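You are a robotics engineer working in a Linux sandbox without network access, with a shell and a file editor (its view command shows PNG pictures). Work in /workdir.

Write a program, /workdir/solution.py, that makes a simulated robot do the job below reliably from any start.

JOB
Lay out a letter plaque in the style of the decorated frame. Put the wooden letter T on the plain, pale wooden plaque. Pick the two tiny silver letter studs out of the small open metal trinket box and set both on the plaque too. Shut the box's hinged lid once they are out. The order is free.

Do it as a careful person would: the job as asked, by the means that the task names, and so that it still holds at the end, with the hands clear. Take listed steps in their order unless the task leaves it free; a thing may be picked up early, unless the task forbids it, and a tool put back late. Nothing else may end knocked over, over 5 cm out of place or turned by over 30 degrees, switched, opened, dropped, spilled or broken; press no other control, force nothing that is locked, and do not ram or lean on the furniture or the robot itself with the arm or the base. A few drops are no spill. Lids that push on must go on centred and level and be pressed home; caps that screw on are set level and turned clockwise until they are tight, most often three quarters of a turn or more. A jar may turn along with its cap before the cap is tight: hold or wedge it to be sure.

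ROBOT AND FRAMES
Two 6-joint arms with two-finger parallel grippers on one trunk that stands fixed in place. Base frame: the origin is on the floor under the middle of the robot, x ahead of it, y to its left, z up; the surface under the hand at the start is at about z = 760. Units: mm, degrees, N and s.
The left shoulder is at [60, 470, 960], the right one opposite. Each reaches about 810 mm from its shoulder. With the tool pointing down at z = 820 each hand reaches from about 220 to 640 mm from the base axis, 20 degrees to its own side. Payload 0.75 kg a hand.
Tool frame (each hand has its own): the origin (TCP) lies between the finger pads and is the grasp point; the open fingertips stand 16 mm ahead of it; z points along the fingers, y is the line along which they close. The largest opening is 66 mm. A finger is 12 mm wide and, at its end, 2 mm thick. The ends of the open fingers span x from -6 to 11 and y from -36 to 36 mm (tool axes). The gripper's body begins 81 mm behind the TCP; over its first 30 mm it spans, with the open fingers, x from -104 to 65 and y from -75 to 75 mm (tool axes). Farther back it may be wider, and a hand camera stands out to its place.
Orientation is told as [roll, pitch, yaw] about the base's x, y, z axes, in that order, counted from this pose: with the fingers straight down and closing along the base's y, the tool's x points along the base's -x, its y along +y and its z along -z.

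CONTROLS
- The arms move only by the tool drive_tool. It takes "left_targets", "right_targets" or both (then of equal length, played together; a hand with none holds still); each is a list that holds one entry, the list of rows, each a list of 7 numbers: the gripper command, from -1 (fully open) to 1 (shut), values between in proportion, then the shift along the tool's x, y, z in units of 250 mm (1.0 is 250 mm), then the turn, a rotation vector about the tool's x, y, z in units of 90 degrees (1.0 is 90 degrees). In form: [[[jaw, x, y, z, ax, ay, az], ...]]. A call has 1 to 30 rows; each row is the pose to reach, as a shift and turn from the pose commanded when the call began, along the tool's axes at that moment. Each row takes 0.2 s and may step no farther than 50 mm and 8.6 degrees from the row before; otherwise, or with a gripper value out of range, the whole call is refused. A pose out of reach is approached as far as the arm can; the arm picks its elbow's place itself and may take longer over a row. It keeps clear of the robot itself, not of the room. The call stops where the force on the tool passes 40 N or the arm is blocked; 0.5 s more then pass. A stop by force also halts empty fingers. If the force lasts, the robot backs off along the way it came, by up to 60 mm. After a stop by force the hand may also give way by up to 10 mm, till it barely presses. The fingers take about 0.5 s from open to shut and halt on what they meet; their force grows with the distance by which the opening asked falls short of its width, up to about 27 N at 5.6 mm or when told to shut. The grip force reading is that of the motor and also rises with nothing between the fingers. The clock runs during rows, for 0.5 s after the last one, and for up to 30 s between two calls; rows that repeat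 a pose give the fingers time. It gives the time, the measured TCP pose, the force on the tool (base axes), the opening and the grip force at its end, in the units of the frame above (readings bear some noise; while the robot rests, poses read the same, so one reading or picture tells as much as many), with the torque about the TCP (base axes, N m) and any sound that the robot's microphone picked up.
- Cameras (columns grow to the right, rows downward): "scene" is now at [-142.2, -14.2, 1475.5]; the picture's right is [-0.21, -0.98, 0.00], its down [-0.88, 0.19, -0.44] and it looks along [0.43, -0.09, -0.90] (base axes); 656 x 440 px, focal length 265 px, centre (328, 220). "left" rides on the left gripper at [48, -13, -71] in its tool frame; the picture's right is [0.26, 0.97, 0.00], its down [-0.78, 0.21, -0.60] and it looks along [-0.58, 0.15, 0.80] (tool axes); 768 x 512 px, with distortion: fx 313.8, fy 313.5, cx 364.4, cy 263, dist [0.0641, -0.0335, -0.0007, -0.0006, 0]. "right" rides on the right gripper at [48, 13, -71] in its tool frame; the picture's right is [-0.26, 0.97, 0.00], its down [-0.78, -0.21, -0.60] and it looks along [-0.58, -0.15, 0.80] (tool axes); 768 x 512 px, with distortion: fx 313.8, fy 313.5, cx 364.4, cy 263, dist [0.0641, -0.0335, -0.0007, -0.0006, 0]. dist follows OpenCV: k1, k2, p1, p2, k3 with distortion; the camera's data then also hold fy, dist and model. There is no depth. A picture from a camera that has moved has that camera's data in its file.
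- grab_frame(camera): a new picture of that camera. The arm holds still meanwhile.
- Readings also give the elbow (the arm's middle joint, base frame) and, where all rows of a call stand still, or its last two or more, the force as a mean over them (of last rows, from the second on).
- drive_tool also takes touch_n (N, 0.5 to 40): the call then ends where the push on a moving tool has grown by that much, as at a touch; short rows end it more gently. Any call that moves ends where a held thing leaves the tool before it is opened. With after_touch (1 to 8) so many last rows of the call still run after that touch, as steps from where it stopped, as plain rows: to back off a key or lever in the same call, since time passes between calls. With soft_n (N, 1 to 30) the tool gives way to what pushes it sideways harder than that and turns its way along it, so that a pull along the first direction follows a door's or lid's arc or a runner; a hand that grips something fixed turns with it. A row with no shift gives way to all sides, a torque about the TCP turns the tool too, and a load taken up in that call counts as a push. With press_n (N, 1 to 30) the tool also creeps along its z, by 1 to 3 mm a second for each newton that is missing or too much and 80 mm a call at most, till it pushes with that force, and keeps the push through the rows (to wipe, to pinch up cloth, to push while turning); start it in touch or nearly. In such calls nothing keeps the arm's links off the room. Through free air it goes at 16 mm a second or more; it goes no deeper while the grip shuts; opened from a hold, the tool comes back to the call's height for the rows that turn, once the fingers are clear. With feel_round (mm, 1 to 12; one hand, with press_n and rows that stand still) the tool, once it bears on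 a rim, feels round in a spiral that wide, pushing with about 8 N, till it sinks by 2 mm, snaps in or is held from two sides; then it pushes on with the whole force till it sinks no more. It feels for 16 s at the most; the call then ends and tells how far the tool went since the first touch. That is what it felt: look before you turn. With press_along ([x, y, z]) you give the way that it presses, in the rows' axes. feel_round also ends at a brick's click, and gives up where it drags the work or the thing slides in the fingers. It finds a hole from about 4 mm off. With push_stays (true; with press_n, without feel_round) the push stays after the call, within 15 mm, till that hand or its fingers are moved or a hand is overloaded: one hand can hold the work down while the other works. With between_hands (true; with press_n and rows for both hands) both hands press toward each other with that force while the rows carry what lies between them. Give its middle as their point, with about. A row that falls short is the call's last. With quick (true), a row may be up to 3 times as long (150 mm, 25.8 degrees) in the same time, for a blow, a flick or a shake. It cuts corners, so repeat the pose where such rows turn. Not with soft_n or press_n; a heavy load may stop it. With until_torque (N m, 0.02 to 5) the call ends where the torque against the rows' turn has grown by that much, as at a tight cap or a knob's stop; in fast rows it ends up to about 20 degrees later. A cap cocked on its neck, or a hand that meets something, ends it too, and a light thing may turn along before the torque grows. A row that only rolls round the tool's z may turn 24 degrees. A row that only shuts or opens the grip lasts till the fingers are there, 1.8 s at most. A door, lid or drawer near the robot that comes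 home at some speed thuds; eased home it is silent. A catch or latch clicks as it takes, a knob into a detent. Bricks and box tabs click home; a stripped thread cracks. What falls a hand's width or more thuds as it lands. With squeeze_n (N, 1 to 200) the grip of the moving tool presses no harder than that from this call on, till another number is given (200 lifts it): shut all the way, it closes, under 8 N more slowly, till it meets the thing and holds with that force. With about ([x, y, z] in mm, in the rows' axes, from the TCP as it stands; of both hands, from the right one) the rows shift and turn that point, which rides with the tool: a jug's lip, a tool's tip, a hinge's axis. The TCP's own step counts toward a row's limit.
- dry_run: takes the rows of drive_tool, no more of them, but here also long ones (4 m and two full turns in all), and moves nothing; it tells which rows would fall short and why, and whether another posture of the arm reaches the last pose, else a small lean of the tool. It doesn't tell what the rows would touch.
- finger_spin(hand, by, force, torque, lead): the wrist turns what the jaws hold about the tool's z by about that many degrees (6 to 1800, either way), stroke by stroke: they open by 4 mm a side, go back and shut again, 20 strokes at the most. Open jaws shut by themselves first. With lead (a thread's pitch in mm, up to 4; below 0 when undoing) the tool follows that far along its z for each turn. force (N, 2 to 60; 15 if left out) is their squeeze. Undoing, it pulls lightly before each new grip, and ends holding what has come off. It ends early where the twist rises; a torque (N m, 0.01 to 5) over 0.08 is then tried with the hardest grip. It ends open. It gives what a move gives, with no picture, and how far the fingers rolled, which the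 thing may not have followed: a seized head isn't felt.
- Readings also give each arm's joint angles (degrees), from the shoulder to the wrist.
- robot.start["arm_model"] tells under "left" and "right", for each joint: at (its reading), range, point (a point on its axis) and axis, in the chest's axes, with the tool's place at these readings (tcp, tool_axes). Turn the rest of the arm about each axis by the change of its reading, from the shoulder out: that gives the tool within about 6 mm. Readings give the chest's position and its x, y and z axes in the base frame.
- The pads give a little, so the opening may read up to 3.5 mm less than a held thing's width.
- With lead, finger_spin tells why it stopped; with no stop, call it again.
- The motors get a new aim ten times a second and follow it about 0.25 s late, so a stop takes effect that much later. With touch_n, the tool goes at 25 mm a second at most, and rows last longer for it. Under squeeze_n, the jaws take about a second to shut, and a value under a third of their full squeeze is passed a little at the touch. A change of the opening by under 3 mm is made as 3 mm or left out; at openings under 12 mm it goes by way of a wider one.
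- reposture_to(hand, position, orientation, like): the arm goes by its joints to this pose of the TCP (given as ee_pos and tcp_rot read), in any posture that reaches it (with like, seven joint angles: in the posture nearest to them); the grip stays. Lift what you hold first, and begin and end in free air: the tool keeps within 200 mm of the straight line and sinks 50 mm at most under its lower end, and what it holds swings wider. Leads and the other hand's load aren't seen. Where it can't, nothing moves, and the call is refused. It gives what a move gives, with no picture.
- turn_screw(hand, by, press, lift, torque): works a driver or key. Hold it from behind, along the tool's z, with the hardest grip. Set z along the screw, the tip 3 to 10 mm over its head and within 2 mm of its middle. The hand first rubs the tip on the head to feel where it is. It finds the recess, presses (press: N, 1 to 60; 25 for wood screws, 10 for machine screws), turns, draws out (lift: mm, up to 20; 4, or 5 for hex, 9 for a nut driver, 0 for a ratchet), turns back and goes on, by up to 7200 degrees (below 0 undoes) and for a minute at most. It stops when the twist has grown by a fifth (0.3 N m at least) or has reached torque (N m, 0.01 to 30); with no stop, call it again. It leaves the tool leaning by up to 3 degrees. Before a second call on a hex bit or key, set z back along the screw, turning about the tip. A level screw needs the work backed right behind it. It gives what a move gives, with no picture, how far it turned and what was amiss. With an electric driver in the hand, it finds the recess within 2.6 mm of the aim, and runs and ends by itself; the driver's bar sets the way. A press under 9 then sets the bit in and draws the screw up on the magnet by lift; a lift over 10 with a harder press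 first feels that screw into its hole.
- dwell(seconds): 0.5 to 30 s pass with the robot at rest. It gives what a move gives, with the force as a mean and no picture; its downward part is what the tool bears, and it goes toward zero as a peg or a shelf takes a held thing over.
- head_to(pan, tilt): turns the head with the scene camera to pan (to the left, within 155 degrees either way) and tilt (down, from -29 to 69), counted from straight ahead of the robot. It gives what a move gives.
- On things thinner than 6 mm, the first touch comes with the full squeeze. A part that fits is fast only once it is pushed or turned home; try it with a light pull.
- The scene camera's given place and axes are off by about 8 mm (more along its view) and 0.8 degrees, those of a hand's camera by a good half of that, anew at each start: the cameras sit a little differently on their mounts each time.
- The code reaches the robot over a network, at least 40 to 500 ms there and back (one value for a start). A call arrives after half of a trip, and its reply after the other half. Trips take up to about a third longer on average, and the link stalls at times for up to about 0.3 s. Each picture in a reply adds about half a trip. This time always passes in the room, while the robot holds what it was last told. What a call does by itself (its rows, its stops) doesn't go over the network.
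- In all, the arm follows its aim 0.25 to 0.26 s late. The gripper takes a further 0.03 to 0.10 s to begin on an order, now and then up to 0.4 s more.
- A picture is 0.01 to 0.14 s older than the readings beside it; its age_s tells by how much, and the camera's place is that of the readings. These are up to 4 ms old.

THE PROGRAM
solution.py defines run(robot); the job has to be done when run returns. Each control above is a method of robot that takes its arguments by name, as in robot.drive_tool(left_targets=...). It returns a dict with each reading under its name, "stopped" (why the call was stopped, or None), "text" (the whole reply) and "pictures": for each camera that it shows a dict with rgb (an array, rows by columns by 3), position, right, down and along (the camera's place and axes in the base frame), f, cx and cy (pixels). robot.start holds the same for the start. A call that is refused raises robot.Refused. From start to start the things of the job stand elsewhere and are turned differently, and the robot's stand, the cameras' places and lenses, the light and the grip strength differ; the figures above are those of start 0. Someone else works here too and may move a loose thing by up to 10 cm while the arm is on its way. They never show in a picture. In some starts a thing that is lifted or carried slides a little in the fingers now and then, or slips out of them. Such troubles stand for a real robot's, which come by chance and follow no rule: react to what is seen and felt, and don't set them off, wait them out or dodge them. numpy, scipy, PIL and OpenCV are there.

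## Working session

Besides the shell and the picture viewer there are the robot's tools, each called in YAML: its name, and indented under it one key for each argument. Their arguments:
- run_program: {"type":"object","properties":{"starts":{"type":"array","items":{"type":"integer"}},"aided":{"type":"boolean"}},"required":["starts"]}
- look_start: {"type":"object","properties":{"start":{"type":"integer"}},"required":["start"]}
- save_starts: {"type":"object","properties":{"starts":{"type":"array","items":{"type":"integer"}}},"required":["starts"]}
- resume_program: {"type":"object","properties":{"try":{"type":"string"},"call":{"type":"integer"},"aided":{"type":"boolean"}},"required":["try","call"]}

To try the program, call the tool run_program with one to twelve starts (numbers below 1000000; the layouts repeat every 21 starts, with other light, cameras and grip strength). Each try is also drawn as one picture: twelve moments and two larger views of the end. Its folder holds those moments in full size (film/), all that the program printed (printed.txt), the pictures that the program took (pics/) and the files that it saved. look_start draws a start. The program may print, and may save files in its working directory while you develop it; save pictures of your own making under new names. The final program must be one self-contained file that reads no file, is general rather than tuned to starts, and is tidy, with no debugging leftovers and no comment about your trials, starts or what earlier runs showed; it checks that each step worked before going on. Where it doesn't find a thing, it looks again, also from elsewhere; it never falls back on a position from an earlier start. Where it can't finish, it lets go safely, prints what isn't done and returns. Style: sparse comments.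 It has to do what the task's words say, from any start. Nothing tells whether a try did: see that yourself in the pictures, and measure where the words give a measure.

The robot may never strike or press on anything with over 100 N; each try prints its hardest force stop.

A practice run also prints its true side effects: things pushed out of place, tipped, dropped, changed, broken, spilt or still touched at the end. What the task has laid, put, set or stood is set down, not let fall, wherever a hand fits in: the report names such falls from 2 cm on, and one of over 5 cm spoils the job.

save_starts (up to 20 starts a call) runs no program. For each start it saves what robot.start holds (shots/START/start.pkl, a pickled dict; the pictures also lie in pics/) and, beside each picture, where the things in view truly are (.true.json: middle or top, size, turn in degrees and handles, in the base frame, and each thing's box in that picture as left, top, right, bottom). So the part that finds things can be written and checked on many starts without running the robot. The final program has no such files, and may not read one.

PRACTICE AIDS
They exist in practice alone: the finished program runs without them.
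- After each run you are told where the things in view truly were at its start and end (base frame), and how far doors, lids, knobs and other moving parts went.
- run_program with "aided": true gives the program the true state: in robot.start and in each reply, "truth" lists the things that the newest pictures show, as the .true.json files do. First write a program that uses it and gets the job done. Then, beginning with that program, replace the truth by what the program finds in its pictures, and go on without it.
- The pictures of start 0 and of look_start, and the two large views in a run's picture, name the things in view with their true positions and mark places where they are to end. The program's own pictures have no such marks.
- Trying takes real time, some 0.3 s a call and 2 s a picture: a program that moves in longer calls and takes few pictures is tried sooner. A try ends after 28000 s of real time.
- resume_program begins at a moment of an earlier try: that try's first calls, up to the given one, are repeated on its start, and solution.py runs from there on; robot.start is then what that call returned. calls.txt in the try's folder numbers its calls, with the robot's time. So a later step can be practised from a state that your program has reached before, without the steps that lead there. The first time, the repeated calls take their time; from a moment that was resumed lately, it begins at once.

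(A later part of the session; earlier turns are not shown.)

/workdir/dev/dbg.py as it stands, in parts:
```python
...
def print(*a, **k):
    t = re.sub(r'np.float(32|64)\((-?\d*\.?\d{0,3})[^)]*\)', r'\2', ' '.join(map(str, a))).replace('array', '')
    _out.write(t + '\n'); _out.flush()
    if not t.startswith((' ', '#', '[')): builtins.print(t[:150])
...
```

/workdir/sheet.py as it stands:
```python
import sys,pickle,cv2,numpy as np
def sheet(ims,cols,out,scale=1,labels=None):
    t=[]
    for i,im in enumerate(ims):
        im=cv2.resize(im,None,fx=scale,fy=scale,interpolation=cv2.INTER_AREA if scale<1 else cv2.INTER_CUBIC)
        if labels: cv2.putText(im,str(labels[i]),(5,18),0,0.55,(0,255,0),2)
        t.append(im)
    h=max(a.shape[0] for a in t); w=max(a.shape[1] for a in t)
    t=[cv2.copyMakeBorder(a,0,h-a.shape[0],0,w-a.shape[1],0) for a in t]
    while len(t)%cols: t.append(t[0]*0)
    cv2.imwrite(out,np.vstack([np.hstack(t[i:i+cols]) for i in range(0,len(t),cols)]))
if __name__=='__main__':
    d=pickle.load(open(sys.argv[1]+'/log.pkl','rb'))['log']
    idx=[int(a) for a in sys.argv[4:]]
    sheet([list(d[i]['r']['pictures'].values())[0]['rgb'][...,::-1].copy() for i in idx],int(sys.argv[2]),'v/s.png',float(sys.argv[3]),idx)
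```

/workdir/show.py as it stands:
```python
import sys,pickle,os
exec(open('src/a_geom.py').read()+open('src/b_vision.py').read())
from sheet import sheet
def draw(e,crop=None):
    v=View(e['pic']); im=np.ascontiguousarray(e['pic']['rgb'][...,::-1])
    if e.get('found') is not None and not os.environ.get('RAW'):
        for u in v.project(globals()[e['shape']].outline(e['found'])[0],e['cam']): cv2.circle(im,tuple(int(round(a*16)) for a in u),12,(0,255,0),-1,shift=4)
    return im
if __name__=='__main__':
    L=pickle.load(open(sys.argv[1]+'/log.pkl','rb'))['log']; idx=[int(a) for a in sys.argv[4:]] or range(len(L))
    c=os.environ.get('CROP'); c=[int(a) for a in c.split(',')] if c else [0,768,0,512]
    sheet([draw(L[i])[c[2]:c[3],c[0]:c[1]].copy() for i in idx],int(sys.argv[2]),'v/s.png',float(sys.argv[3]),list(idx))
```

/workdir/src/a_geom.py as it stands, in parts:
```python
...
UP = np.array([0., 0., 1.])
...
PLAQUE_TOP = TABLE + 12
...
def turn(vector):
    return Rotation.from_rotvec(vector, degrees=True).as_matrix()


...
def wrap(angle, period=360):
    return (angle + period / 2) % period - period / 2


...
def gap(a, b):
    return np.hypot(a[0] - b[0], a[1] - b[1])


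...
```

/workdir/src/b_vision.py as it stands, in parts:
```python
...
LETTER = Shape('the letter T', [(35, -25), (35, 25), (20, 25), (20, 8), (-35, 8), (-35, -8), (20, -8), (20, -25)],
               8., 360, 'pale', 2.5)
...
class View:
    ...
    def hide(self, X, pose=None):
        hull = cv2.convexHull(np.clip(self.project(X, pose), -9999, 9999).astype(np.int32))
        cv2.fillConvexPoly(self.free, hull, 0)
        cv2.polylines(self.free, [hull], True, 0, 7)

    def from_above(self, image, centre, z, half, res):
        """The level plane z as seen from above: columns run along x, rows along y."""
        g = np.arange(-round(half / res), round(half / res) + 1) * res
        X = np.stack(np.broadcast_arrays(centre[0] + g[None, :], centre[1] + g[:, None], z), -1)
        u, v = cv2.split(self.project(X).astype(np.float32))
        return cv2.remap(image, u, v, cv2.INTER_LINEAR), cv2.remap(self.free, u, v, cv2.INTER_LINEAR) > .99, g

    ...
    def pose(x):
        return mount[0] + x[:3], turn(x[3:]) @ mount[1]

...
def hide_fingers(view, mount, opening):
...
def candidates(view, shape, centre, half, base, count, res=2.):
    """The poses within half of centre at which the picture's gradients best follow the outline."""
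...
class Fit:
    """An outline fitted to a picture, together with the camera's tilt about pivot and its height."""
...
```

run_program:
  starts: [0,12]
  aided: true

```text
start 0: the program ran to its end; ended at 246 s after 146 calls; force stops 0; side effects: none; picture: runs/009_start0/film.png
truly, at the start (base frame, mm): wooden letter T middle [307.0, 171.0, 764.0], turned -89.0 degrees; wooden plaque middle [370.0, 35.0, 766.0], turned 41.0 degrees; letter stud middle [386.0, -86.0, 771.0], turned -90.0 degrees; letter stud middle [378.0, -111.0, 771.0], turned -90.0 degrees; trinket box lid middle [409.0, -55.0, 816.0], turned to 105.0 degrees (shut 0.0, open 105.0); hole press lever middle [516.0, -360.0, 895.0], turned to -0.0 degrees (shut 0.0, open 30.0); hole press pin middle [565.0, -360.0, 830.0], slid to -0.0 (shut 0.0, open 22.0); chipboard scrap middle [482.0, -279.0, 761.0], turned -20.0 degrees; hole press middle [553.0, -360.0, 810.0], turned -90.0 degrees; self-adhesive rose middle [570.0, -230.0, 766.0], turned -16.0 degrees; waxed backing card middle [580.0, -207.0, 760.0], turned -98.0 degrees; chipboard scrap middle [490.0, -151.0, 761.0], turned -65.0 degrees; self-adhesive rose middle [590.0, -185.0, 766.0], turned -53.0 degrees; trinket box middle [390.0, -100.0, 770.0], turned -90.0 degrees; chipboard scrap middle [681.0, -264.0, 761.0], turned -130.0 degrees; chipboard tag middle [710.0, -370.0, 761.0], turned -93.0 degrees
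truly, at the end (base frame, mm): wooden letter T middle [371.0, 34.0, 776.0], turned -138.0 degrees; wooden plaque middle [370.0, 35.0, 766.0], turned 41.0 degrees; letter stud middle [339.0, 20.0, 774.0], turned -107.0 degrees; letter stud middle [384.0, 64.0, 774.0], turned -79.0 degrees; trinket box lid middle [387.0, -98.0, 783.0], turned to -0.0 degrees (shut 0.0, open 105.0); hole press lever middle [516.0, -360.0, 895.0], turned to -0.0 degrees (shut 0.0, open 30.0); rubber stamp middle [500.0, 490.0, 774.0], turned -90.0 degrees; hole press pin middle [565.0, -360.0, 830.0], slid to -0.0 (shut 0.0, open 22.0); embosser crank middle [493.0, -640.0, 872.0], turned to 0.0 degrees (shut 0.0, open 720.0); ink pad middle [540.0, 380.0, 768.0], turned -90.0 degrees; chipboard scrap middle [482.0, -279.0, 761.0], turned -20.0 degrees; rubber stamp middle [555.0, 490.0, 774.0], turned -85.0 degrees; hole press middle [553.0, -360.0, 810.0], turned -90.0 degrees; chipboard scrap middle [551.0, 289.0, 761.0], turned -105.0 degrees; right desk drawer middle [381.0, -500.0, 653.0], slid to 0.0 (shut 0.0, open 320.0); embosser bed middle [575.0, -578.0, 798.0], slid to 0.0 (shut 0.0, open 120.0)
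truly, parts that move: trinket box lid turns from 0 (shut) to 105 (open) degrees: 105 at the start, -0 to 105 on the way, -0 at the end; hole press lever turns from 0 (shut) to 30 (open) degrees: -0 at the start, -0 to -0 on the way, -0 at the end; hole press pin slides from 0 (shut) to 22 (open) mm: -0 at the start, -0 to -0 on the way, -0 at the end; embosser crank turns from 0 (shut) to 720 (open) degrees: 0 at the start, 0 to 0 on the way, 0 at the end; embosser bed slides from 0 (shut) to 120 (open) mm: 0 at the start, 0 to 0 on the way, 0 at the end; roller yoke slides from 0 (shut) to 3 (open) mm: -0 at the start, -0 to -0 on the way, -0 at the end; right desk drawer slides from 0 (shut) to 320 (open) mm: 0 at the start, 0 to 0 on the way, 0 at the end

start 12: the program crashed; ended at 153 s after 82 calls; force stops 0; side effects: none; picture: runs/009_start12/film.png
truly, at the start (base frame, mm): wooden letter T middle [491.0, 198.0, 764.0], turned 162.0 degrees; wooden plaque middle [349.0, 147.0, 766.0], turned 99.0 degrees; letter stud middle [436.0, -86.0, 771.0], turned -90.0 degrees; letter stud middle [428.0, -111.0, 771.0], turned -90.0 degrees; trinket box lid middle [459.0, -55.0, 816.0], turned to 105.0 degrees (shut 0.0, open 105.0); chipboard scrap middle [601.0, 289.0, 761.0], turned -105.0 degrees; middle desk drawer middle [431.0, 50.0, 653.0], slid to 0.0 (shut 0.0, open 320.0); trinket box middle [440.0, -100.0, 770.0], turned -90.0 degrees; ink pad middle [590.0, 380.0, 768.0], turned -90.0 degrees; pink craft mat middle [658.0, 50.0, 761.0], turned -103.0 degrees; hole press lever middle [566.0, -360.0, 895.0], turned to -0.0 degrees (shut 0.0, open 30.0); chipboard scrap middle [666.0, 303.0, 761.0], turned -40.0 degrees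; chipboard scrap middle [540.0, -151.0, 761.0], turned -65.0 degrees; chipboard scrap middle [532.0, -280.0, 761.0], turned -20.0 degrees; sequin pot lid middle [693.0, 2.0, 778.0], turned -90.0 degrees; rubber stamp middle [550.0, 490.0, 774.0], turned -90.0 degrees
truly, at the end (base frame, mm): wooden letter T middle [347.0, 148.0, 776.0], turned 99.0 degrees; wooden plaque middle [349.0, 147.0, 766.0], turned 99.0 degrees; letter stud middle [436.0, -83.0, 771.0], turned -80.0 degrees; letter stud middle [428.0, -111.0, 771.0], turned -90.0 degrees; trinket box lid middle [459.0, -55.0, 816.0], turned to 105.0 degrees (shut 0.0, open 105.0); trinket box middle [440.0, -100.0, 770.0], turned -90.0 degrees; chipboard scrap middle [540.0, -151.0, 761.0], turned -65.0 degrees; middle desk drawer middle [431.0, 50.0, 653.0], slid to 0.0 (shut 0.0, open 320.0); chipboard scrap middle [532.0, -280.0, 761.0], turned -20.0 degrees; self-adhesive rose middle [640.0, -185.0, 766.0], turned -53.0 degrees; waxed backing card middle [630.0, -208.0, 760.0], turned -98.0 degrees; self-adhesive rose middle [620.0, -230.0, 766.0], turned -16.0 degrees; pink craft mat middle [658.0, 50.0, 761.0], turned -103.0 degrees; sequin pot lid middle [693.0, 2.0, 778.0], turned -90.0 degrees; steel ruler middle [722.0, -3.0, 763.0], turned -103.0 degrees; hole press lever middle [566.0, -360.0, 895.0], turned to -0.0 degrees (shut 0.0, open 30.0)
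truly, parts that move: trinket box lid turns from 0 (shut) to 105 (open) degrees: 105 at the start, 105 to 105 on the way, 105 at the end; middle desk drawer slides from 0 (shut) to 320 (open) mm: 0 at the start, 0 to 0 on the way, 0 at the end; hole press lever turns from 0 (shut) to 30 (open) degrees: -0 at the start, -0 to -0 on the way, -0 at the end; hole press pin slides from 0 (shut) to 22 (open) mm: -0 at the start, -0 to -0 on the way, -0 at the end; left desk drawer slides from 0 (shut) to 320 (open) mm: 0 at the start, 0 to 0 on the way, 0 at the end; right desk drawer slides from 0 (shut) to 320 (open) mm: 0 at the start, 0 to 0 on the way, 0 at the end; embosser bed slides from 0 (shut) to 120 (open) mm: 0 at the start, 0 to 0 on the way, 0 at the end; roller yoke slides from 0 (shut) to 3 (open) mm: -0 at the start, -0 to -0 on the way, -0 at the end
Traceback (most recent call last):
  File "solution.py", line 887, in run
    _run(robot)
    ~~~~^^^^^^^
  File "solution.py", line 840, in run
    j
Traceback (most recent call last):
  File "solution.py", line 887, in run
    _run(robot)
    ~~~~^^^^^^^
  File "solution.py", line 840, in run
    job.lay_studs()
    ~~~~~~~~~~~~~^^
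  File "solution.py", line 806, in lay_studs
    self.pick_stud(studs[0], studs[1:])
    ~~~~~~~~~~~~~~^^^^^^^^^^^^^^^^^^^^^
  File "solution.py", line 795, in pick_stud
    raise Failed('the stud was missed')
<run_path>.Failed: the stud was missed
```

```bash
cd /workdir && cut -c1-150 runs/009_start12/dbg.txt | sed -n '12,85p'; python - <<'E'
import pickle
L=pickle.load(open('/workdir/runs/009_start12/log.pkl','rb'))['log']; print(len(L))
E
```

```text
 mv r [ 444.3 -113.9  885. ] 43 ln 0 err [-0.5  1.6 -0.2] rot 0.8 w 66.0  t 34
#2 see BOX [ 453.8 -103.9   22.9  760. ] corr [-0.  1.] 3.3 now [-0.1  1.2  2.8] 1.0 sd [0.9 0.9 0.9]
 grip 66.0 -> 66.0 0.2 [ 298.   420.5 1011. ]
 mv r [ 443.5 -112.4  990. ] 43 ln 0 err [ 0.  -2.1 -3.1] rot 0.3 w 66.0  t 36
 mv r [ 300. -420. 1005.] 0 ln 0 err [-2.   0.3  5.6] rot 1.9 w 66.0  t 41
 mv l [349.4 149.9 905. ] -47 ln 0 err [ 1.5  3.7 -1.3] rot 0.8 w 66.0  t 47
#3 see PLAQUE [347.6 146.3  97.6 760. ] corr [ 1.  -0.8] 0.4 now [ 1.  -0.8  0. ] 0.4 sd [1.2 1.4 0.7]
 mv l [338.6 151.6 885. ] -48 ln 0 err [-0.   0.   0.5] rot 0.5 w 66.0  t 50
#4 see PLAQUE [347.8 146.1  99.2 760. ] corr [0.1 0.1] -0.3 now [ 1.1 -0.7  1.4] 0.1 sd [0.7 0.8 0.6]
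 mv l [351.  149.1 885. ] -47 ln 0 err [-0.4 -1.1  1.8] rot 0.4 w 66.0  t 52
#5 see PLAQUE [360.1 144.2  99.1 760. ] corr [-0. -0.] -0.1 now [ 1.1 -0.7  1.4] 0.1 sd [0.5 0.6 0.5]
 mv l [494.3 197.9 885. ] -32 ln 0 err [-0.7 -1.1 -3. ] rot 0.8 w 66.0  t 55
#6 see LETTER [503.2 195.7 252.2 760. ] corr [ 0.2 -0.1] -1.0 now [ 1.3 -0.8  1.4] -0.9 sd [0.8 0.9 1. ]
 grip 36 -> 36.0 0.1 [494.4 196.5 881.2]
 mv l [503.2 195.7 885. ] 72 ln 0 err [ 0.4  1.6 -4.5] rot 0.3 w 36.0  t 65
 mv l [503.2 195.7 810. ] 72 ln 0 err [-0.4  1.6 -2.7] rot 0.6 w 36.0  t 67
#7 see LETTER [503.3 196.4 252.3 760. ] corr [-0.1  0.1] -0.4 now [ 1.1 -0.7  1.4] -1.3 sd [0.8 1.1 0.6]
 mv l [503.3 196.4 780. ] 72 ln 0 err [-0.5  0.  -2.7] rot 0.5 w 36.0  t 69
 mv l [503.3 196.4 780. ] 72 ln 0 err [-1.4 -1.  -1.8] rot 0.4 w 36.0  t 71
 mv l [503.3 196.4 780. ] 72 ln 0 err [ 0.3 -0.5  1.3] rot 0.5 w 36.0  t 72
#8 see LETTER [502.9 196.5 252.4 760. ] corr [-0.1  0.2] 0.1 now [ 1.1 -0.4  1.4] -1.2 sd [0.6 1.  0.4]
 mv l [502.9 196.5 772. ] 72 ln 0 err [-1.1  1.8 -2.4] rot 0.6 w 36.0  t 74
 mv l [502.9 196.5 772. ] 72 ln 0 err [ 0.4 -0.4 -0. ] rot 0.3 w 36.0  t 75
 mv l [502.9 196.5 765. ] 72 ln 0 err [-0.9 -0.5 -2.3] rot 0.2 w 36.0  t 77
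 mv l [502.9 196.5 746. ] 72 ln 0 err [-1.8  0.3 13.3] rot 0.3 w 36.0 stopped in row 3 (left hand): the force on the tool changed by as much t 78
 touch -0.7 xy [-1.8  0.3]
 grip 0 -> 15.1 20.0 [501.  196.7 759.3]
 mv l [501.  196.7 797. ] 72 ln 0 err [ 1.4 -0.9  5.7] rot 0.9 w 15.1  t 82
 mv l [360.1 144.2 797. ] 9 ln 0 err [ 1.8 -2.3  7.4] rot 0.8 w 15.1  t 87
#10 see PLAQUE [360.7 145.2  99.3 760. ] corr [-0. -0.] 1.1 now [ 1.1 -0.5  1.4] -0.1 sd [1.2 0.7 0.5]
 mv l [360.7 145.2 777. ] 9 ln 0 err [-0.5 -1.7  2.6] rot 0.7 w 15.0  t 91
 mv l [360.7 145.2 758. ] 9 ln 0 err [-2.3  0.8 16.4] rot 0.2 w 15.0 stopped in row 3 (left hand): the force on the tool changed by as much t 93
 touch 2.4 xy [-2.3  0.8]
 grip 30 -> 30.0 0.0 [358.4 145.8 774.4]
 mv l [358.4 145.8 807. ] 9 ln 0 err [ 1.1 -1.3  7.1] rot 0.4 w 30.0  t 97
 grip 66.0 -> 66.0 0.0 [360.1 144.2 815.3]
 mv l [360.1 144.2 885. ] 9 ln 0 err [ 1.4 -0.5  5.4] rot 0.9 w 66.0  t 102
 mv l [351.6 150.2 885. ] -47 ln 0 err [0.8 0.9 6.3] rot 0.8 w 66.0  t 106
#12 see PLAQUE [360.1 144.3  99.2 760. ] corr [ 0.  -0.2] 0.3 now [ 1.1 -0.7  1.4] 0.2 sd [0.7 0.7 0.6]
 mv l [352.5 151.1 990. ] -47 ln 0 err [-1.   0.4  6.6] rot 0.9 w 66.0  t 109
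 mv l [ 300.  420. 1005.] 0 ln 0 err [-2.1 -0.3  4.1] rot 1.6 w 66.0  t 113
 mv r [337.7  98.9 885. ] 64 ln 18 err [  1.8  -4.1 -10.6] rot 1.9 w 66.0  t 119
 mv r [337.7  98.9 885. ] 64 ln 18 err [ -0.7  -1.4 -12. ] rot 1.1 w 66.0  t 121
 mv r [337.7  98.9 885. ] 64 ln 18 err [-0.8  0.3 -1.3] rot 0.1 w 66.0  t 122
#13 see PLAQUE [357.3 143.6  98.9 760. ] corr [-0.6  0.1] -1.9 now [-0.7  1.3  2.8] -0.9 sd [0.7 0.6 1.5]
[(([304.3, 181.6, 772. ]), 0.085, 0.550), (([319.3,  91.1, 772. ]), 0.075, 0.510), (([305.3, 170.6, 772. ]), 0.069, 0.592)]
 mv r [ 448.3 -110.4  885. ] 43 ln 0 err [-0.6  0.9  0.7] rot 1.0 w 66.0  t 127
#14 see BOX [ 453.3 -103.5   67.5  760. ] corr [0.7 0.1] 2.2 now [0.  1.4 2.8] 1.3 sd [0.9 0.9 0.9]
 grip 21 -> 20.7 0.0 [ 447.9 -110.6  888.6]
 mv r [449.3 -89.5 885. ] 84 ln 0 err [ 0.9 -1.5 -1.4] rot 0.2 w 20.7  t 133
 mv r [449.3 -89.5 814. ] 84 ln 0 err [1.1 0.5 1. ] rot 0.2 w 20.7  t 135
#15 see BOX [ 453.8 -103.4   67.5  760. ] corr [0.6 0. ] -1.1 now [0.6 1.4 2.8] 0.2 sd [0.8 0.8 0.4]
 mv r [449.8 -89.5 791. ] 84 ln 0 err [-0.8 -0.9 -1.1] rot 0.4 w 20.7  t 137
 mv r [449.8 -89.5 791. ] 84 ln 0 err [-0.2  0.4 -1.9] rot 0.2 w 20.7  t 138
 mv r [449.8 -89.5 791. ] 84 ln 0 err [-0.1  1.6  1.4] rot 0.2 w 20.7  t 140
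 mv r [449.8 -89.5 791. ] 84 ln 0 err [-0.6 -0.7 -0.5] rot 0.3 w 20.7  t 141
#16 see BOX [ 454.  -104.2   67.4  760. ] corr [-0.  0.] -0.2 now [0.6 1.4 2.8] 0.0 sd [0.6 0.7 0.3]
 mv r [449.8 -90.  783. ] 84 ln 0 err [ 0.2 -1.8 -1.9] rot 0.5 w 20.7  t 143
 mv r [449.8 -90.  783. ] 84 ln 0 err [-0.4  0.1 -2.2] rot 0.3 w 20.7  t 144
 mv r [449.8 -90.  783. ] 84 ln 0 err [0.5 1.1 1.6] rot 0.4 w 20.7  t 146
 mv r [449.8 -90.  783. ] 84 ln 0 err [1.2 0.  1.7] rot 0.4 w 20.7  t 147
 mv r [449.8 -90.  774. ] 84 ln 0 err [0.8 1.1 2.7] rot 0.4 w 20.7  t 149
 mv r [449.8 -90.  755. ] 84 ln 0 err [-0.8  0.1 16.5] rot 0.2 w 20.7 stopped in row 3 (right hand): the force on the tool changed by as muc t 150
 touch 2.5 xy [-0.8  0.1]
 grip 0 -> 0.0 15.6 [450.1 -88.4 775.6]
Traceback (most recent call last):
  File "solution.py", line 887, in run
    _run(robot)
    ~~~~^^^^^^^
  File "solution.py", line 840, in run
    job.lay_studs()
    ~~~~~~~~~~~~~^^
  File "solution.py", line 806, in lay_studs
    self.pick_stud(studs[0], studs[1:])
18
```

```bash
cd /workdir && CROP=140,620,0,330 python show.py runs/009_start12 4 0.8 5 6 7 8 9 10 11 12 13 14 15 16 17 18
```

```text
Traceback (most recent call last):
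  File "/workdir/show.py", line 12, in <module>
    sheet([draw(L[i])[c[2]:c[3],c[0]:c[1]].copy() for i in idx],int(sys.argv[2]),'v/s.png',float(sys.argv[3]),list(idx))
                ~^^^
IndexError: list index out of range
```

View /workdir/v/s.png

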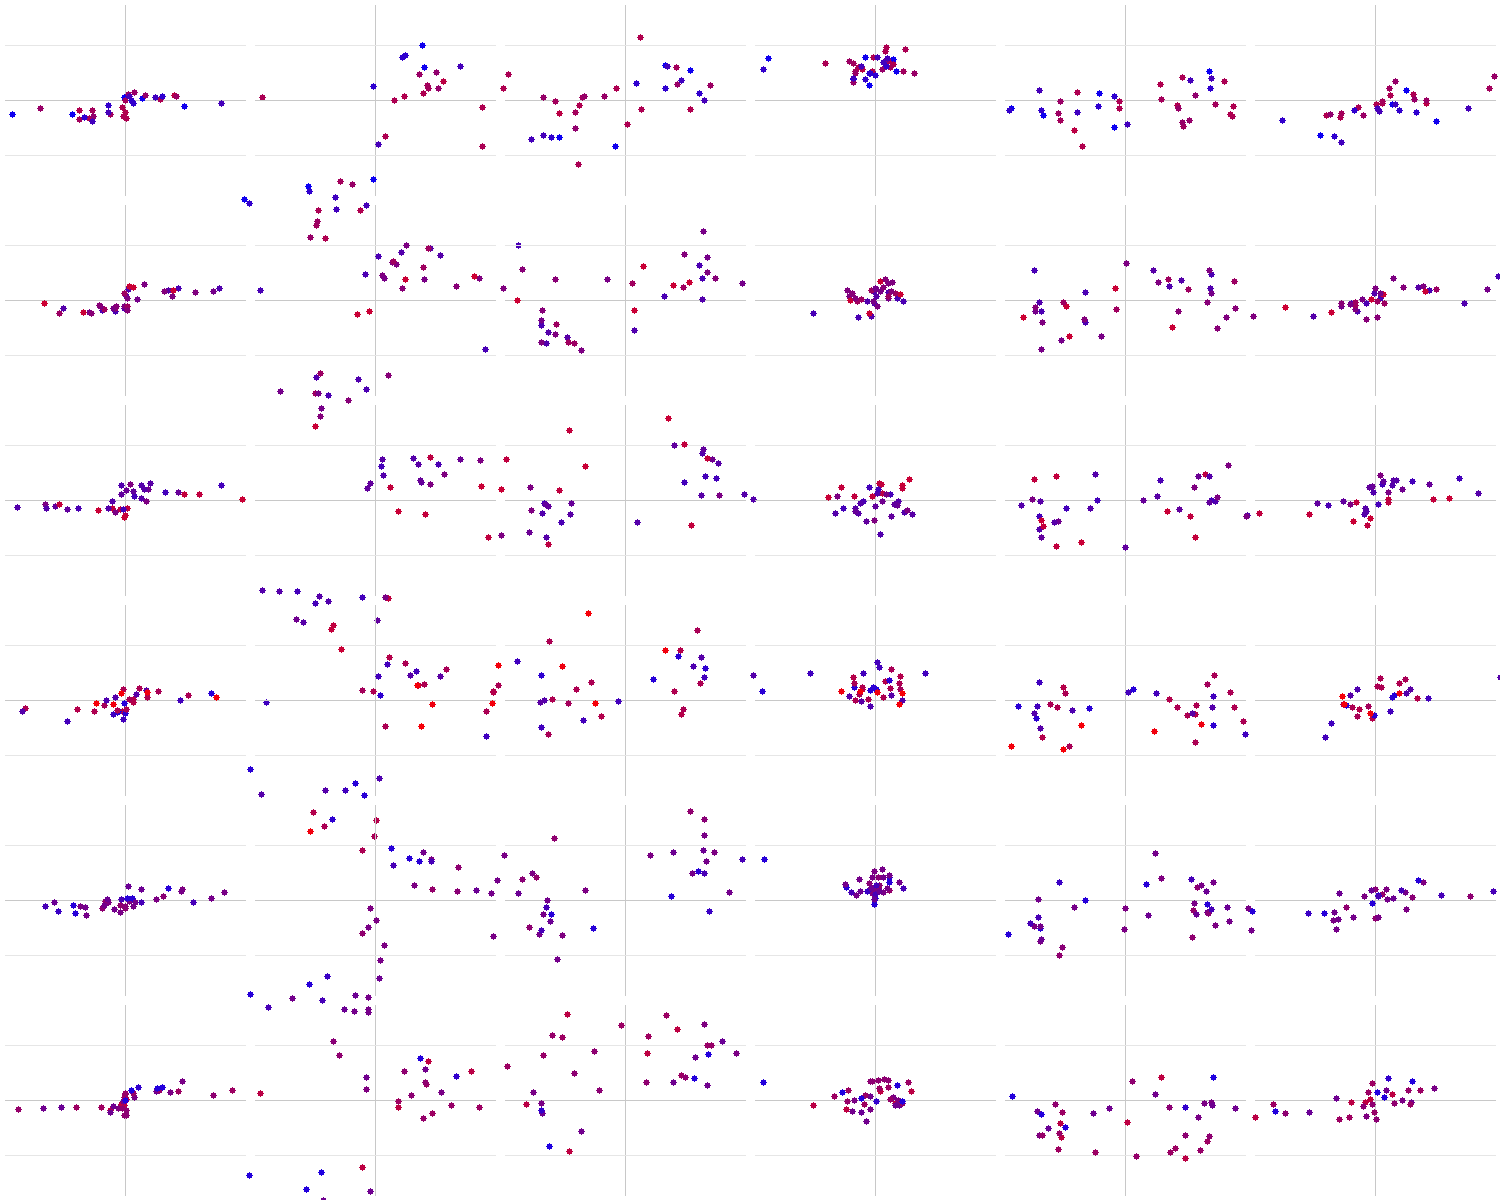

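```bash
cd /workdir && CROP=140,620,0,330 python show.py runs/009_start12 4 0.8 6 7 8 9 10 11 12 13 14 15 16 17; grep -A3 -B3 touch runs/009_start0/dbg.txt | cut -c1-140
```

```text
 mv l [307.2 157.7 772. ] -2 ln 0 err [ 1.6  0.2 -0.9] rot 0.6 w 35.9  t 92
 mv l [307.2 157.7 765. ] -2 ln 0 err [-0.4  0.7 -1.8] rot 0.4 w 35.9  t 93
 mv l [307.2 157.7 746. ] -2 ln 0 err [-1.4 -0.2 13.4] rot 0.3 w 36.3 stopped in row 3 (left hand): the force on the tool changed by as much
 touch -0.6 xy [-1.4 -0.2]
 grip 0 -> 14.8 26.8 [306.2 158.5 759.6]
 mv l [306.2 158.5 797. ] -2 ln 0 err [ 1.2 -1.8  5.7] rot 0.9 w 14.8  t 98
 mv l [373.2  21.1 797. ] -50 ln 0 err [-0.8 -0.   1.2] rot 0.2 w 14.8  t 102
#10 see PLAQUE [372.3  21.4  39.7 760. ] corr [-0.2 -0.3] 2.3 now [-2.7  2.7  2.8] 2.5 sd [0.9 1.  0.4]
 mv l [372.3  21.4 777. ] -50 ln 0 err [-0.6 -0.3 -0.4] rot 0.3 w 14.8  t 104
 mv l [372.3  21.4 758. ] -50 ln 0 err [-0.5 -1.1 14.8] rot 0.3 w 14.8 stopped in row 4 (left hand): the force on the tool changed by as muc
 touch 0.8 xy [-0.5 -1.1]
 grip 30 -> 30.0 0.0 [372.   20.8 772.9]
 mv l [372.   20.8 807. ] -50 ln 0 err [-0.4 -0.7  5.5] rot 0.4 w 30.0  t 109
 grip 66.0 -> 65.9 0.0 [371.   19.2 813.3]
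--
 mv r [ 389.9 -101.2  783. ] 78 ln 0 err [ 0.7  0.3 -0.9] rot 0.4 w 21.5  t 146
 mv r [ 389.9 -101.2  774. ] 78 ln 0 err [-1.9 -0.9 -1.7] rot 0.3 w 21.5  t 148
 mv r [ 389.9 -101.2  755. ] 78 ln 0 err [-2.9 -1.7 13.7] rot 0.6 w 21.5 stopped in row 2 (right hand): the force on the tool changed by as 
 touch -0.3 xy [-2.9 -1.7]
 grip 0 -> 11.8 26.9 [ 386.7 -102.5  768.9]
 mv r [ 386.7 -102.5  797. ] 78 ln 1 err [ 1.3 -0.6  5.9] rot 0.9 w 11.8  t 152
 mv r [319.1 -70.8 797. ] 59 ln 0 err [ 2.9  3.1 11. ] rot 1.1 w 11.8  t 156
--
#18 see PLAQUE [372.3  17.4  38.2 760. ] corr [-1.2  0.2] 0.1 now [-5.8 -3.1  4.2] -4.6 sd [0.7 0.9 0.3]
 mv r [342.7   2.9 777. ] 59 ln 0 err [-1.4 -0.2 -2.7] rot 0.3 w 11.8  t 162
 mv r [342.7   2.9 758. ] 59 ln 0 err [-1.3 -0.1 16.1] rot 0.3 w 11.8 stopped in row 1 (right hand): the force on the tool changed by as muc
 touch 2.1 xy [-1.3 -0.1]
 grip 21 -> 20.7 0.0 [341.1   2.4 775.5]
 mv r [341.1   2.4 807. ] 59 ln 0 err [0.7 0.1 3.2] rot 0.1 w 20.7  t 166
 grip 66.0 -> 65.9 0.0 [343.3   4.8 814.6]
--
 mv r [ 383.3 -127.1  783. ] 42 ln 0 err [ 0.3 -0.5  0.8] rot 0.1 w 21.1  t 186
 mv r [ 383.3 -127.1  774. ] 42 ln 0 err [-0.6 -0.4 -2.5] rot 0.3 w 21.1  t 188
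 mv r [ 383.3 -127.1  755. ] 42 ln 0 err [-0.4 -0.4 13.1] rot 0.1 w 21.1 stopped in row 3 (right hand): the force on the tool changed by as 
 touch -0.9 xy [-0.4 -0.4]
 grip 0 -> 11.8 27.3 [ 383.  -127.8  768.1]
 mv r [ 383.  -127.8  797. ] 42 ln 0 err [ 0.1 -0.6  5.3] rot 0.3 w 11.8  t 192
 mv r [335.7 -24.6 797. ] 58 ln 0 err [2.4 0.9 5.2] rot 0.6 w 11.8  t 195
--
#24 see PLAQUE [373.5  18.9  40.  760. ] corr [ 0.2 -0.2] -0.3 now [-5.6 -3.9  4.2] -5.7 sd [1.1 1.  0.5]
 mv r [390.1  48.8 777. ] 58 ln 8 err [-0.3  0.4 -2.3] rot 0.3 w 11.8  t 201
 mv r [390.1  48.8 758. ] 58 ln 8 err [ 0.5  0.5 25.3] rot 0.3 w 11.8 stopped in row 3 (right hand): the force on the tool changed by as muc
 touch 11.3 xy [0.5 0.5]
 mv r [390.1  48.8 777. ] 58 ln 8 err [-0.8 -2.2 -2.7] rot 0.7 w 11.8  t 203
 mv r [390.1  48.8 752. ] 58 ln 8 err [-0.5 -1.2 29.6] rot 0.5 w 11.8 stopped in row 1 (right hand): the force on the tool changed by as muc
 touch 9.6 xy [-0.5 -1.2]
 grip 21 -> 20.7 0.1 [389.6  47.9 781.8]
 mv r [389.6  47.9 807. ] 57 ln 10 err [-1.1 -1.5 -4.5] rot 0.4 w 20.7  t 208
 grip 66.0 -> 65.9 0.0 [388.1  46.5 807.1]
--
 mv r [ 386.1 -128.   802.8] 61 ln 0 err [2.1 0.5 3.1] rot 0.9 w 0.0  t 230
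 mv r [ 384.3 -131.2  790. ] 61 ln 0 err [-1.1 -0.4  0.4] rot 0.3 w 0.0  t 232
 mv r [ 384.3 -131.2  771. ] 61 ln 0 err [-2.9 -2.6 18.1] rot 0.9 w 0.0 stopped in row 2 (right hand): the force on the tool changed by as m
 touch 4.1 xy [-2.9 -2.6]
 mv r [ 381.4 -133.7  885. ] 62 ln 1 err [1.5 0.4 5.7] rot 0.4 w 0.0  t 236
 grip 66.0 -> 65.9 0.0 [ 383.1 -132.9  892.2]
 mv r [ 383.8 -117.6  885. ] 47 ln 0 err [1.5 1.8 2. ] rot 0.3 w 65.9  t 240
```

View /workdir/v/s.png

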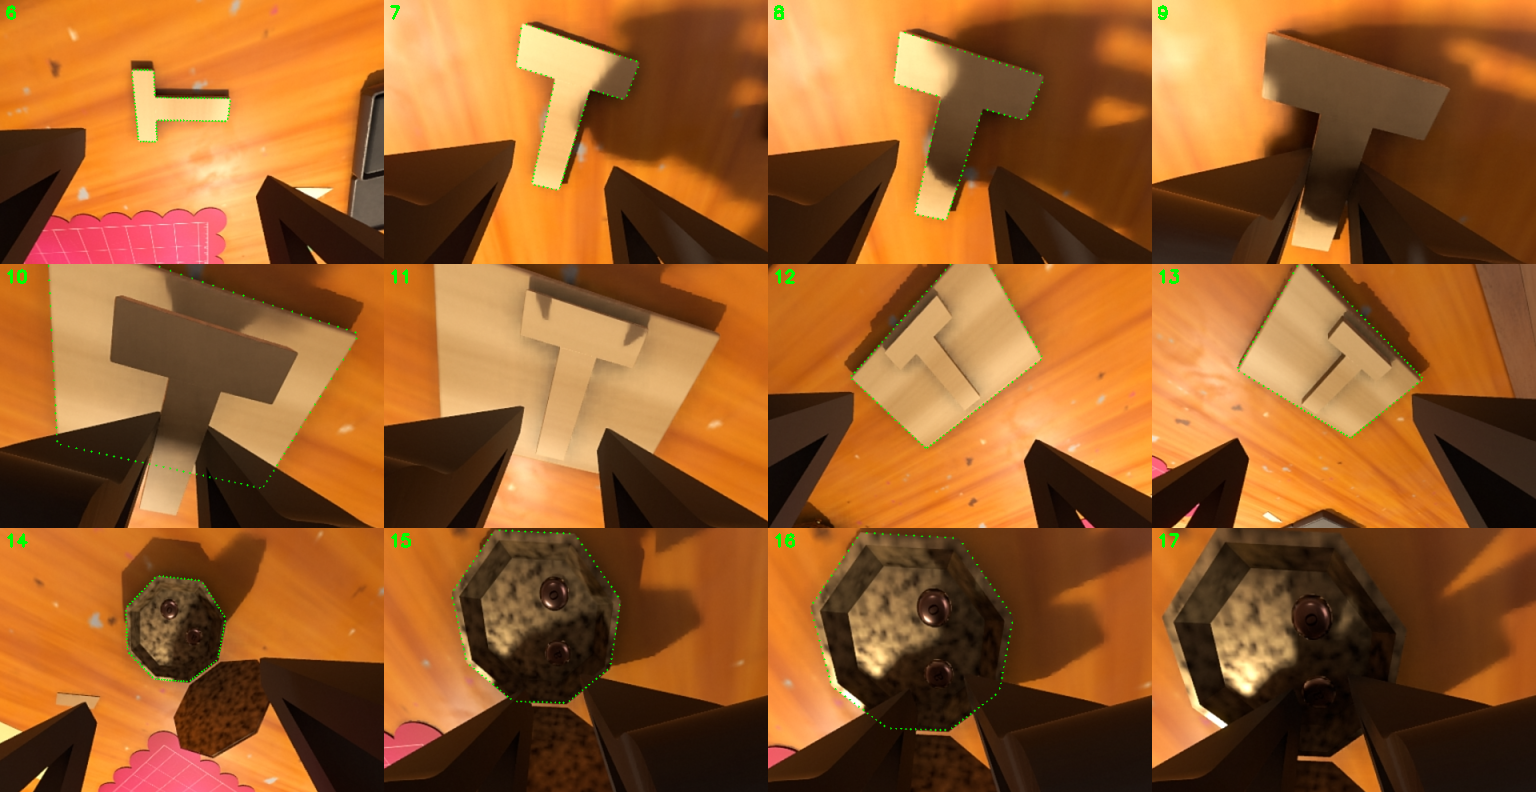

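```bash
cd /workdir && cat > off.py <<'E'
import pickle,sys,glob,time
exec(open('src/a_geom.py').read()+open('src/b_vision.py').read())
from sheet import sheet
np.set_printoptions(suppress=True,precision=2,linewidth=200)
def view(e,cam=True):
    v=View(e['pic']); hide_fingers(v,e['mount'],e['opening']); v.pose=e['cam'] if cam else e['pose']
    if e['load'] is not None: v.hide(e['load'],e['mount'])
    return v
def logs(pat):
    for f in sorted(glob.glob(f'runs/{pat}/log.pkl')):
        for i,e in enumerate(pickle.load(open(f,'rb'))['log']): yield f.split('/')[1],i,e
def truth(e,name):
    """true things in the arm's frame, by way of the shape that was found"""
    ref=[t for t in e['truth'] if t['name']=={'PLAQUE':'wooden plaque','BOX':'trinket box','LETTER':'wooden letter T'}[e['shape']]][0]
    d=wrap(e['found'][2]-ref['yaw'],180) if e['shape']=='PLAQUE' else 0
    return [np.r_[e['found'][:2]+(turn(UP*d)@(np.array(t['centre'])-ref['centre']))[:2],t.get('yaw',0)+90+d,t['centre'][2]] for t in e['truth'] if t['name']==name]
E
cat > a14.py <<'E'
exec(open('off.py').read())
import copy
ims=[]
for r,i,e in logs('009*'):
    if e.get('shape')!='PLAQUE' or e['found'] is None or e['opening']<60: continue
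    v=view(e); v.light=np.log(cv2.GaussianBlur(v.rgb,(0,0),.7).sum(2)+30)*1.5
    S=copy.copy(LETTER); S.channel='light'
    T=truth(e,'wooden letter T')[0]
    F=[Fit(v,S,g,v.pose[0],np.diag([.01,.01,.1])**2,(5,3,3)) for g in candidates(v,S,e['found'],70,PLAQUE_TOP,4,1.5)]
    print(r,i,T[3],[(round(gap(f.pose,T),1),round(wrap(f.pose[2]-T[2])),round(f.match,2)) for f in F])
    im,free,g=v.from_above(v.rgb,e['found'],780,80,.5); ims.append(im[::-1,:,::-1].astype(np.uint8).copy())
sheet(ims,5,'v/s.png',1)
E
python a14.py | sed 's/np.float64//g'
```

```text
009_start0 0 764.0 [((178.4), 41, (0.4)), ((131.0), 39, (0.27)), ((145.2), -140, (0.27)), ((189.6), -140, (0.36))]
009_start0 1 764.0 [((130.3), 39, (0.27)), ((178.1), 41, (0.36)), ((138.9), -51, (0.29)), ((176.8), 41, (0.26))]
009_start0 3 764.0 [((176.3), 40, (0.38)), ((191.8), -130, (0.15)), ((141.0), -139, (0.3)), ((177.2), -139, (0.22))]
009_start0 4 764.0 [((176.0), 40, (0.38)), ((140.6), -138, (0.32)), ((191.3), -133, (0.18)), ((177.3), -140, (0.24))]
009_start0 5 764.0 [((126.9), 39, (0.27)), ((175.7), 40, (0.38)), ((141.5), -140, (0.29)), ((180.2), -140, (0.25))]
009_start0 12 776.0 [((1.2), 0, (0.83)), ((27.8), -13, (0.17)), ((36.4), 89, (0.48)), ((30.2), 89, (0.45))]
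009_start0 13 776.0 [((1.6), 0, (0.94)), ((35.3), 86, (0.31)), ((24.9), 0, (0.38)), ((40.3), -91, (0.27))]
009_start0 19 776.0 [((0.9), 0, (0.91)), ((23.7), 0, (0.4)), ((36.6), 90, (0.38)), ((41.5), -90, (0.27))]
009_start0 25 776.0 [((1.3), 0, (0.91)), ((24.7), 0, (0.44)), ((35.2), 86, (0.34)), ((41.1), -91, (0.27))]
009_start12 0 764.0 [((165.1), -153, (0.27)), ((118.1), -154, (0.42)), ((175.8), 27, (0.21)), ((145.6), 117, (0.38))]
009_start12 1 764.0 [((165.1), -153, (0.27)), ((118.6), -153, (0.4)), ((175.8), 27, (0.21)), ((118.6), 26, (0.29))]
009_start12 3 764.0 [((172.5), 27, (0.26)), ((116.5), -153, (0.38)), ((126.4), 27, (0.38)), ((116.5), 27, (0.29))]
009_start12 4 764.0 [((117.1), -153, (0.36)), ((172.7), 27, (0.24)), ((132.2), 28, (0.17)), ((167.4), -153, (0.17))]
009_start12 5 764.0 [((117.1), -153, (0.36)), ((172.7), 27, (0.26)), ((133.5), 28, (0.18)), ((167.4), -153, (0.16))]
009_start12 12 776.0 [((0.4), 0, (0.95)), ((40.0), -90, (0.38)), ((0.4), 180, (0.44)), ((49.4), -180, (0.25))]
009_start12 13 776.0 [((2.3), 0, (0.84)), ((4.4), 179, (0.52)), ((35.4), -90, (0.4)), ((55.9), 89, (0.26))]
```

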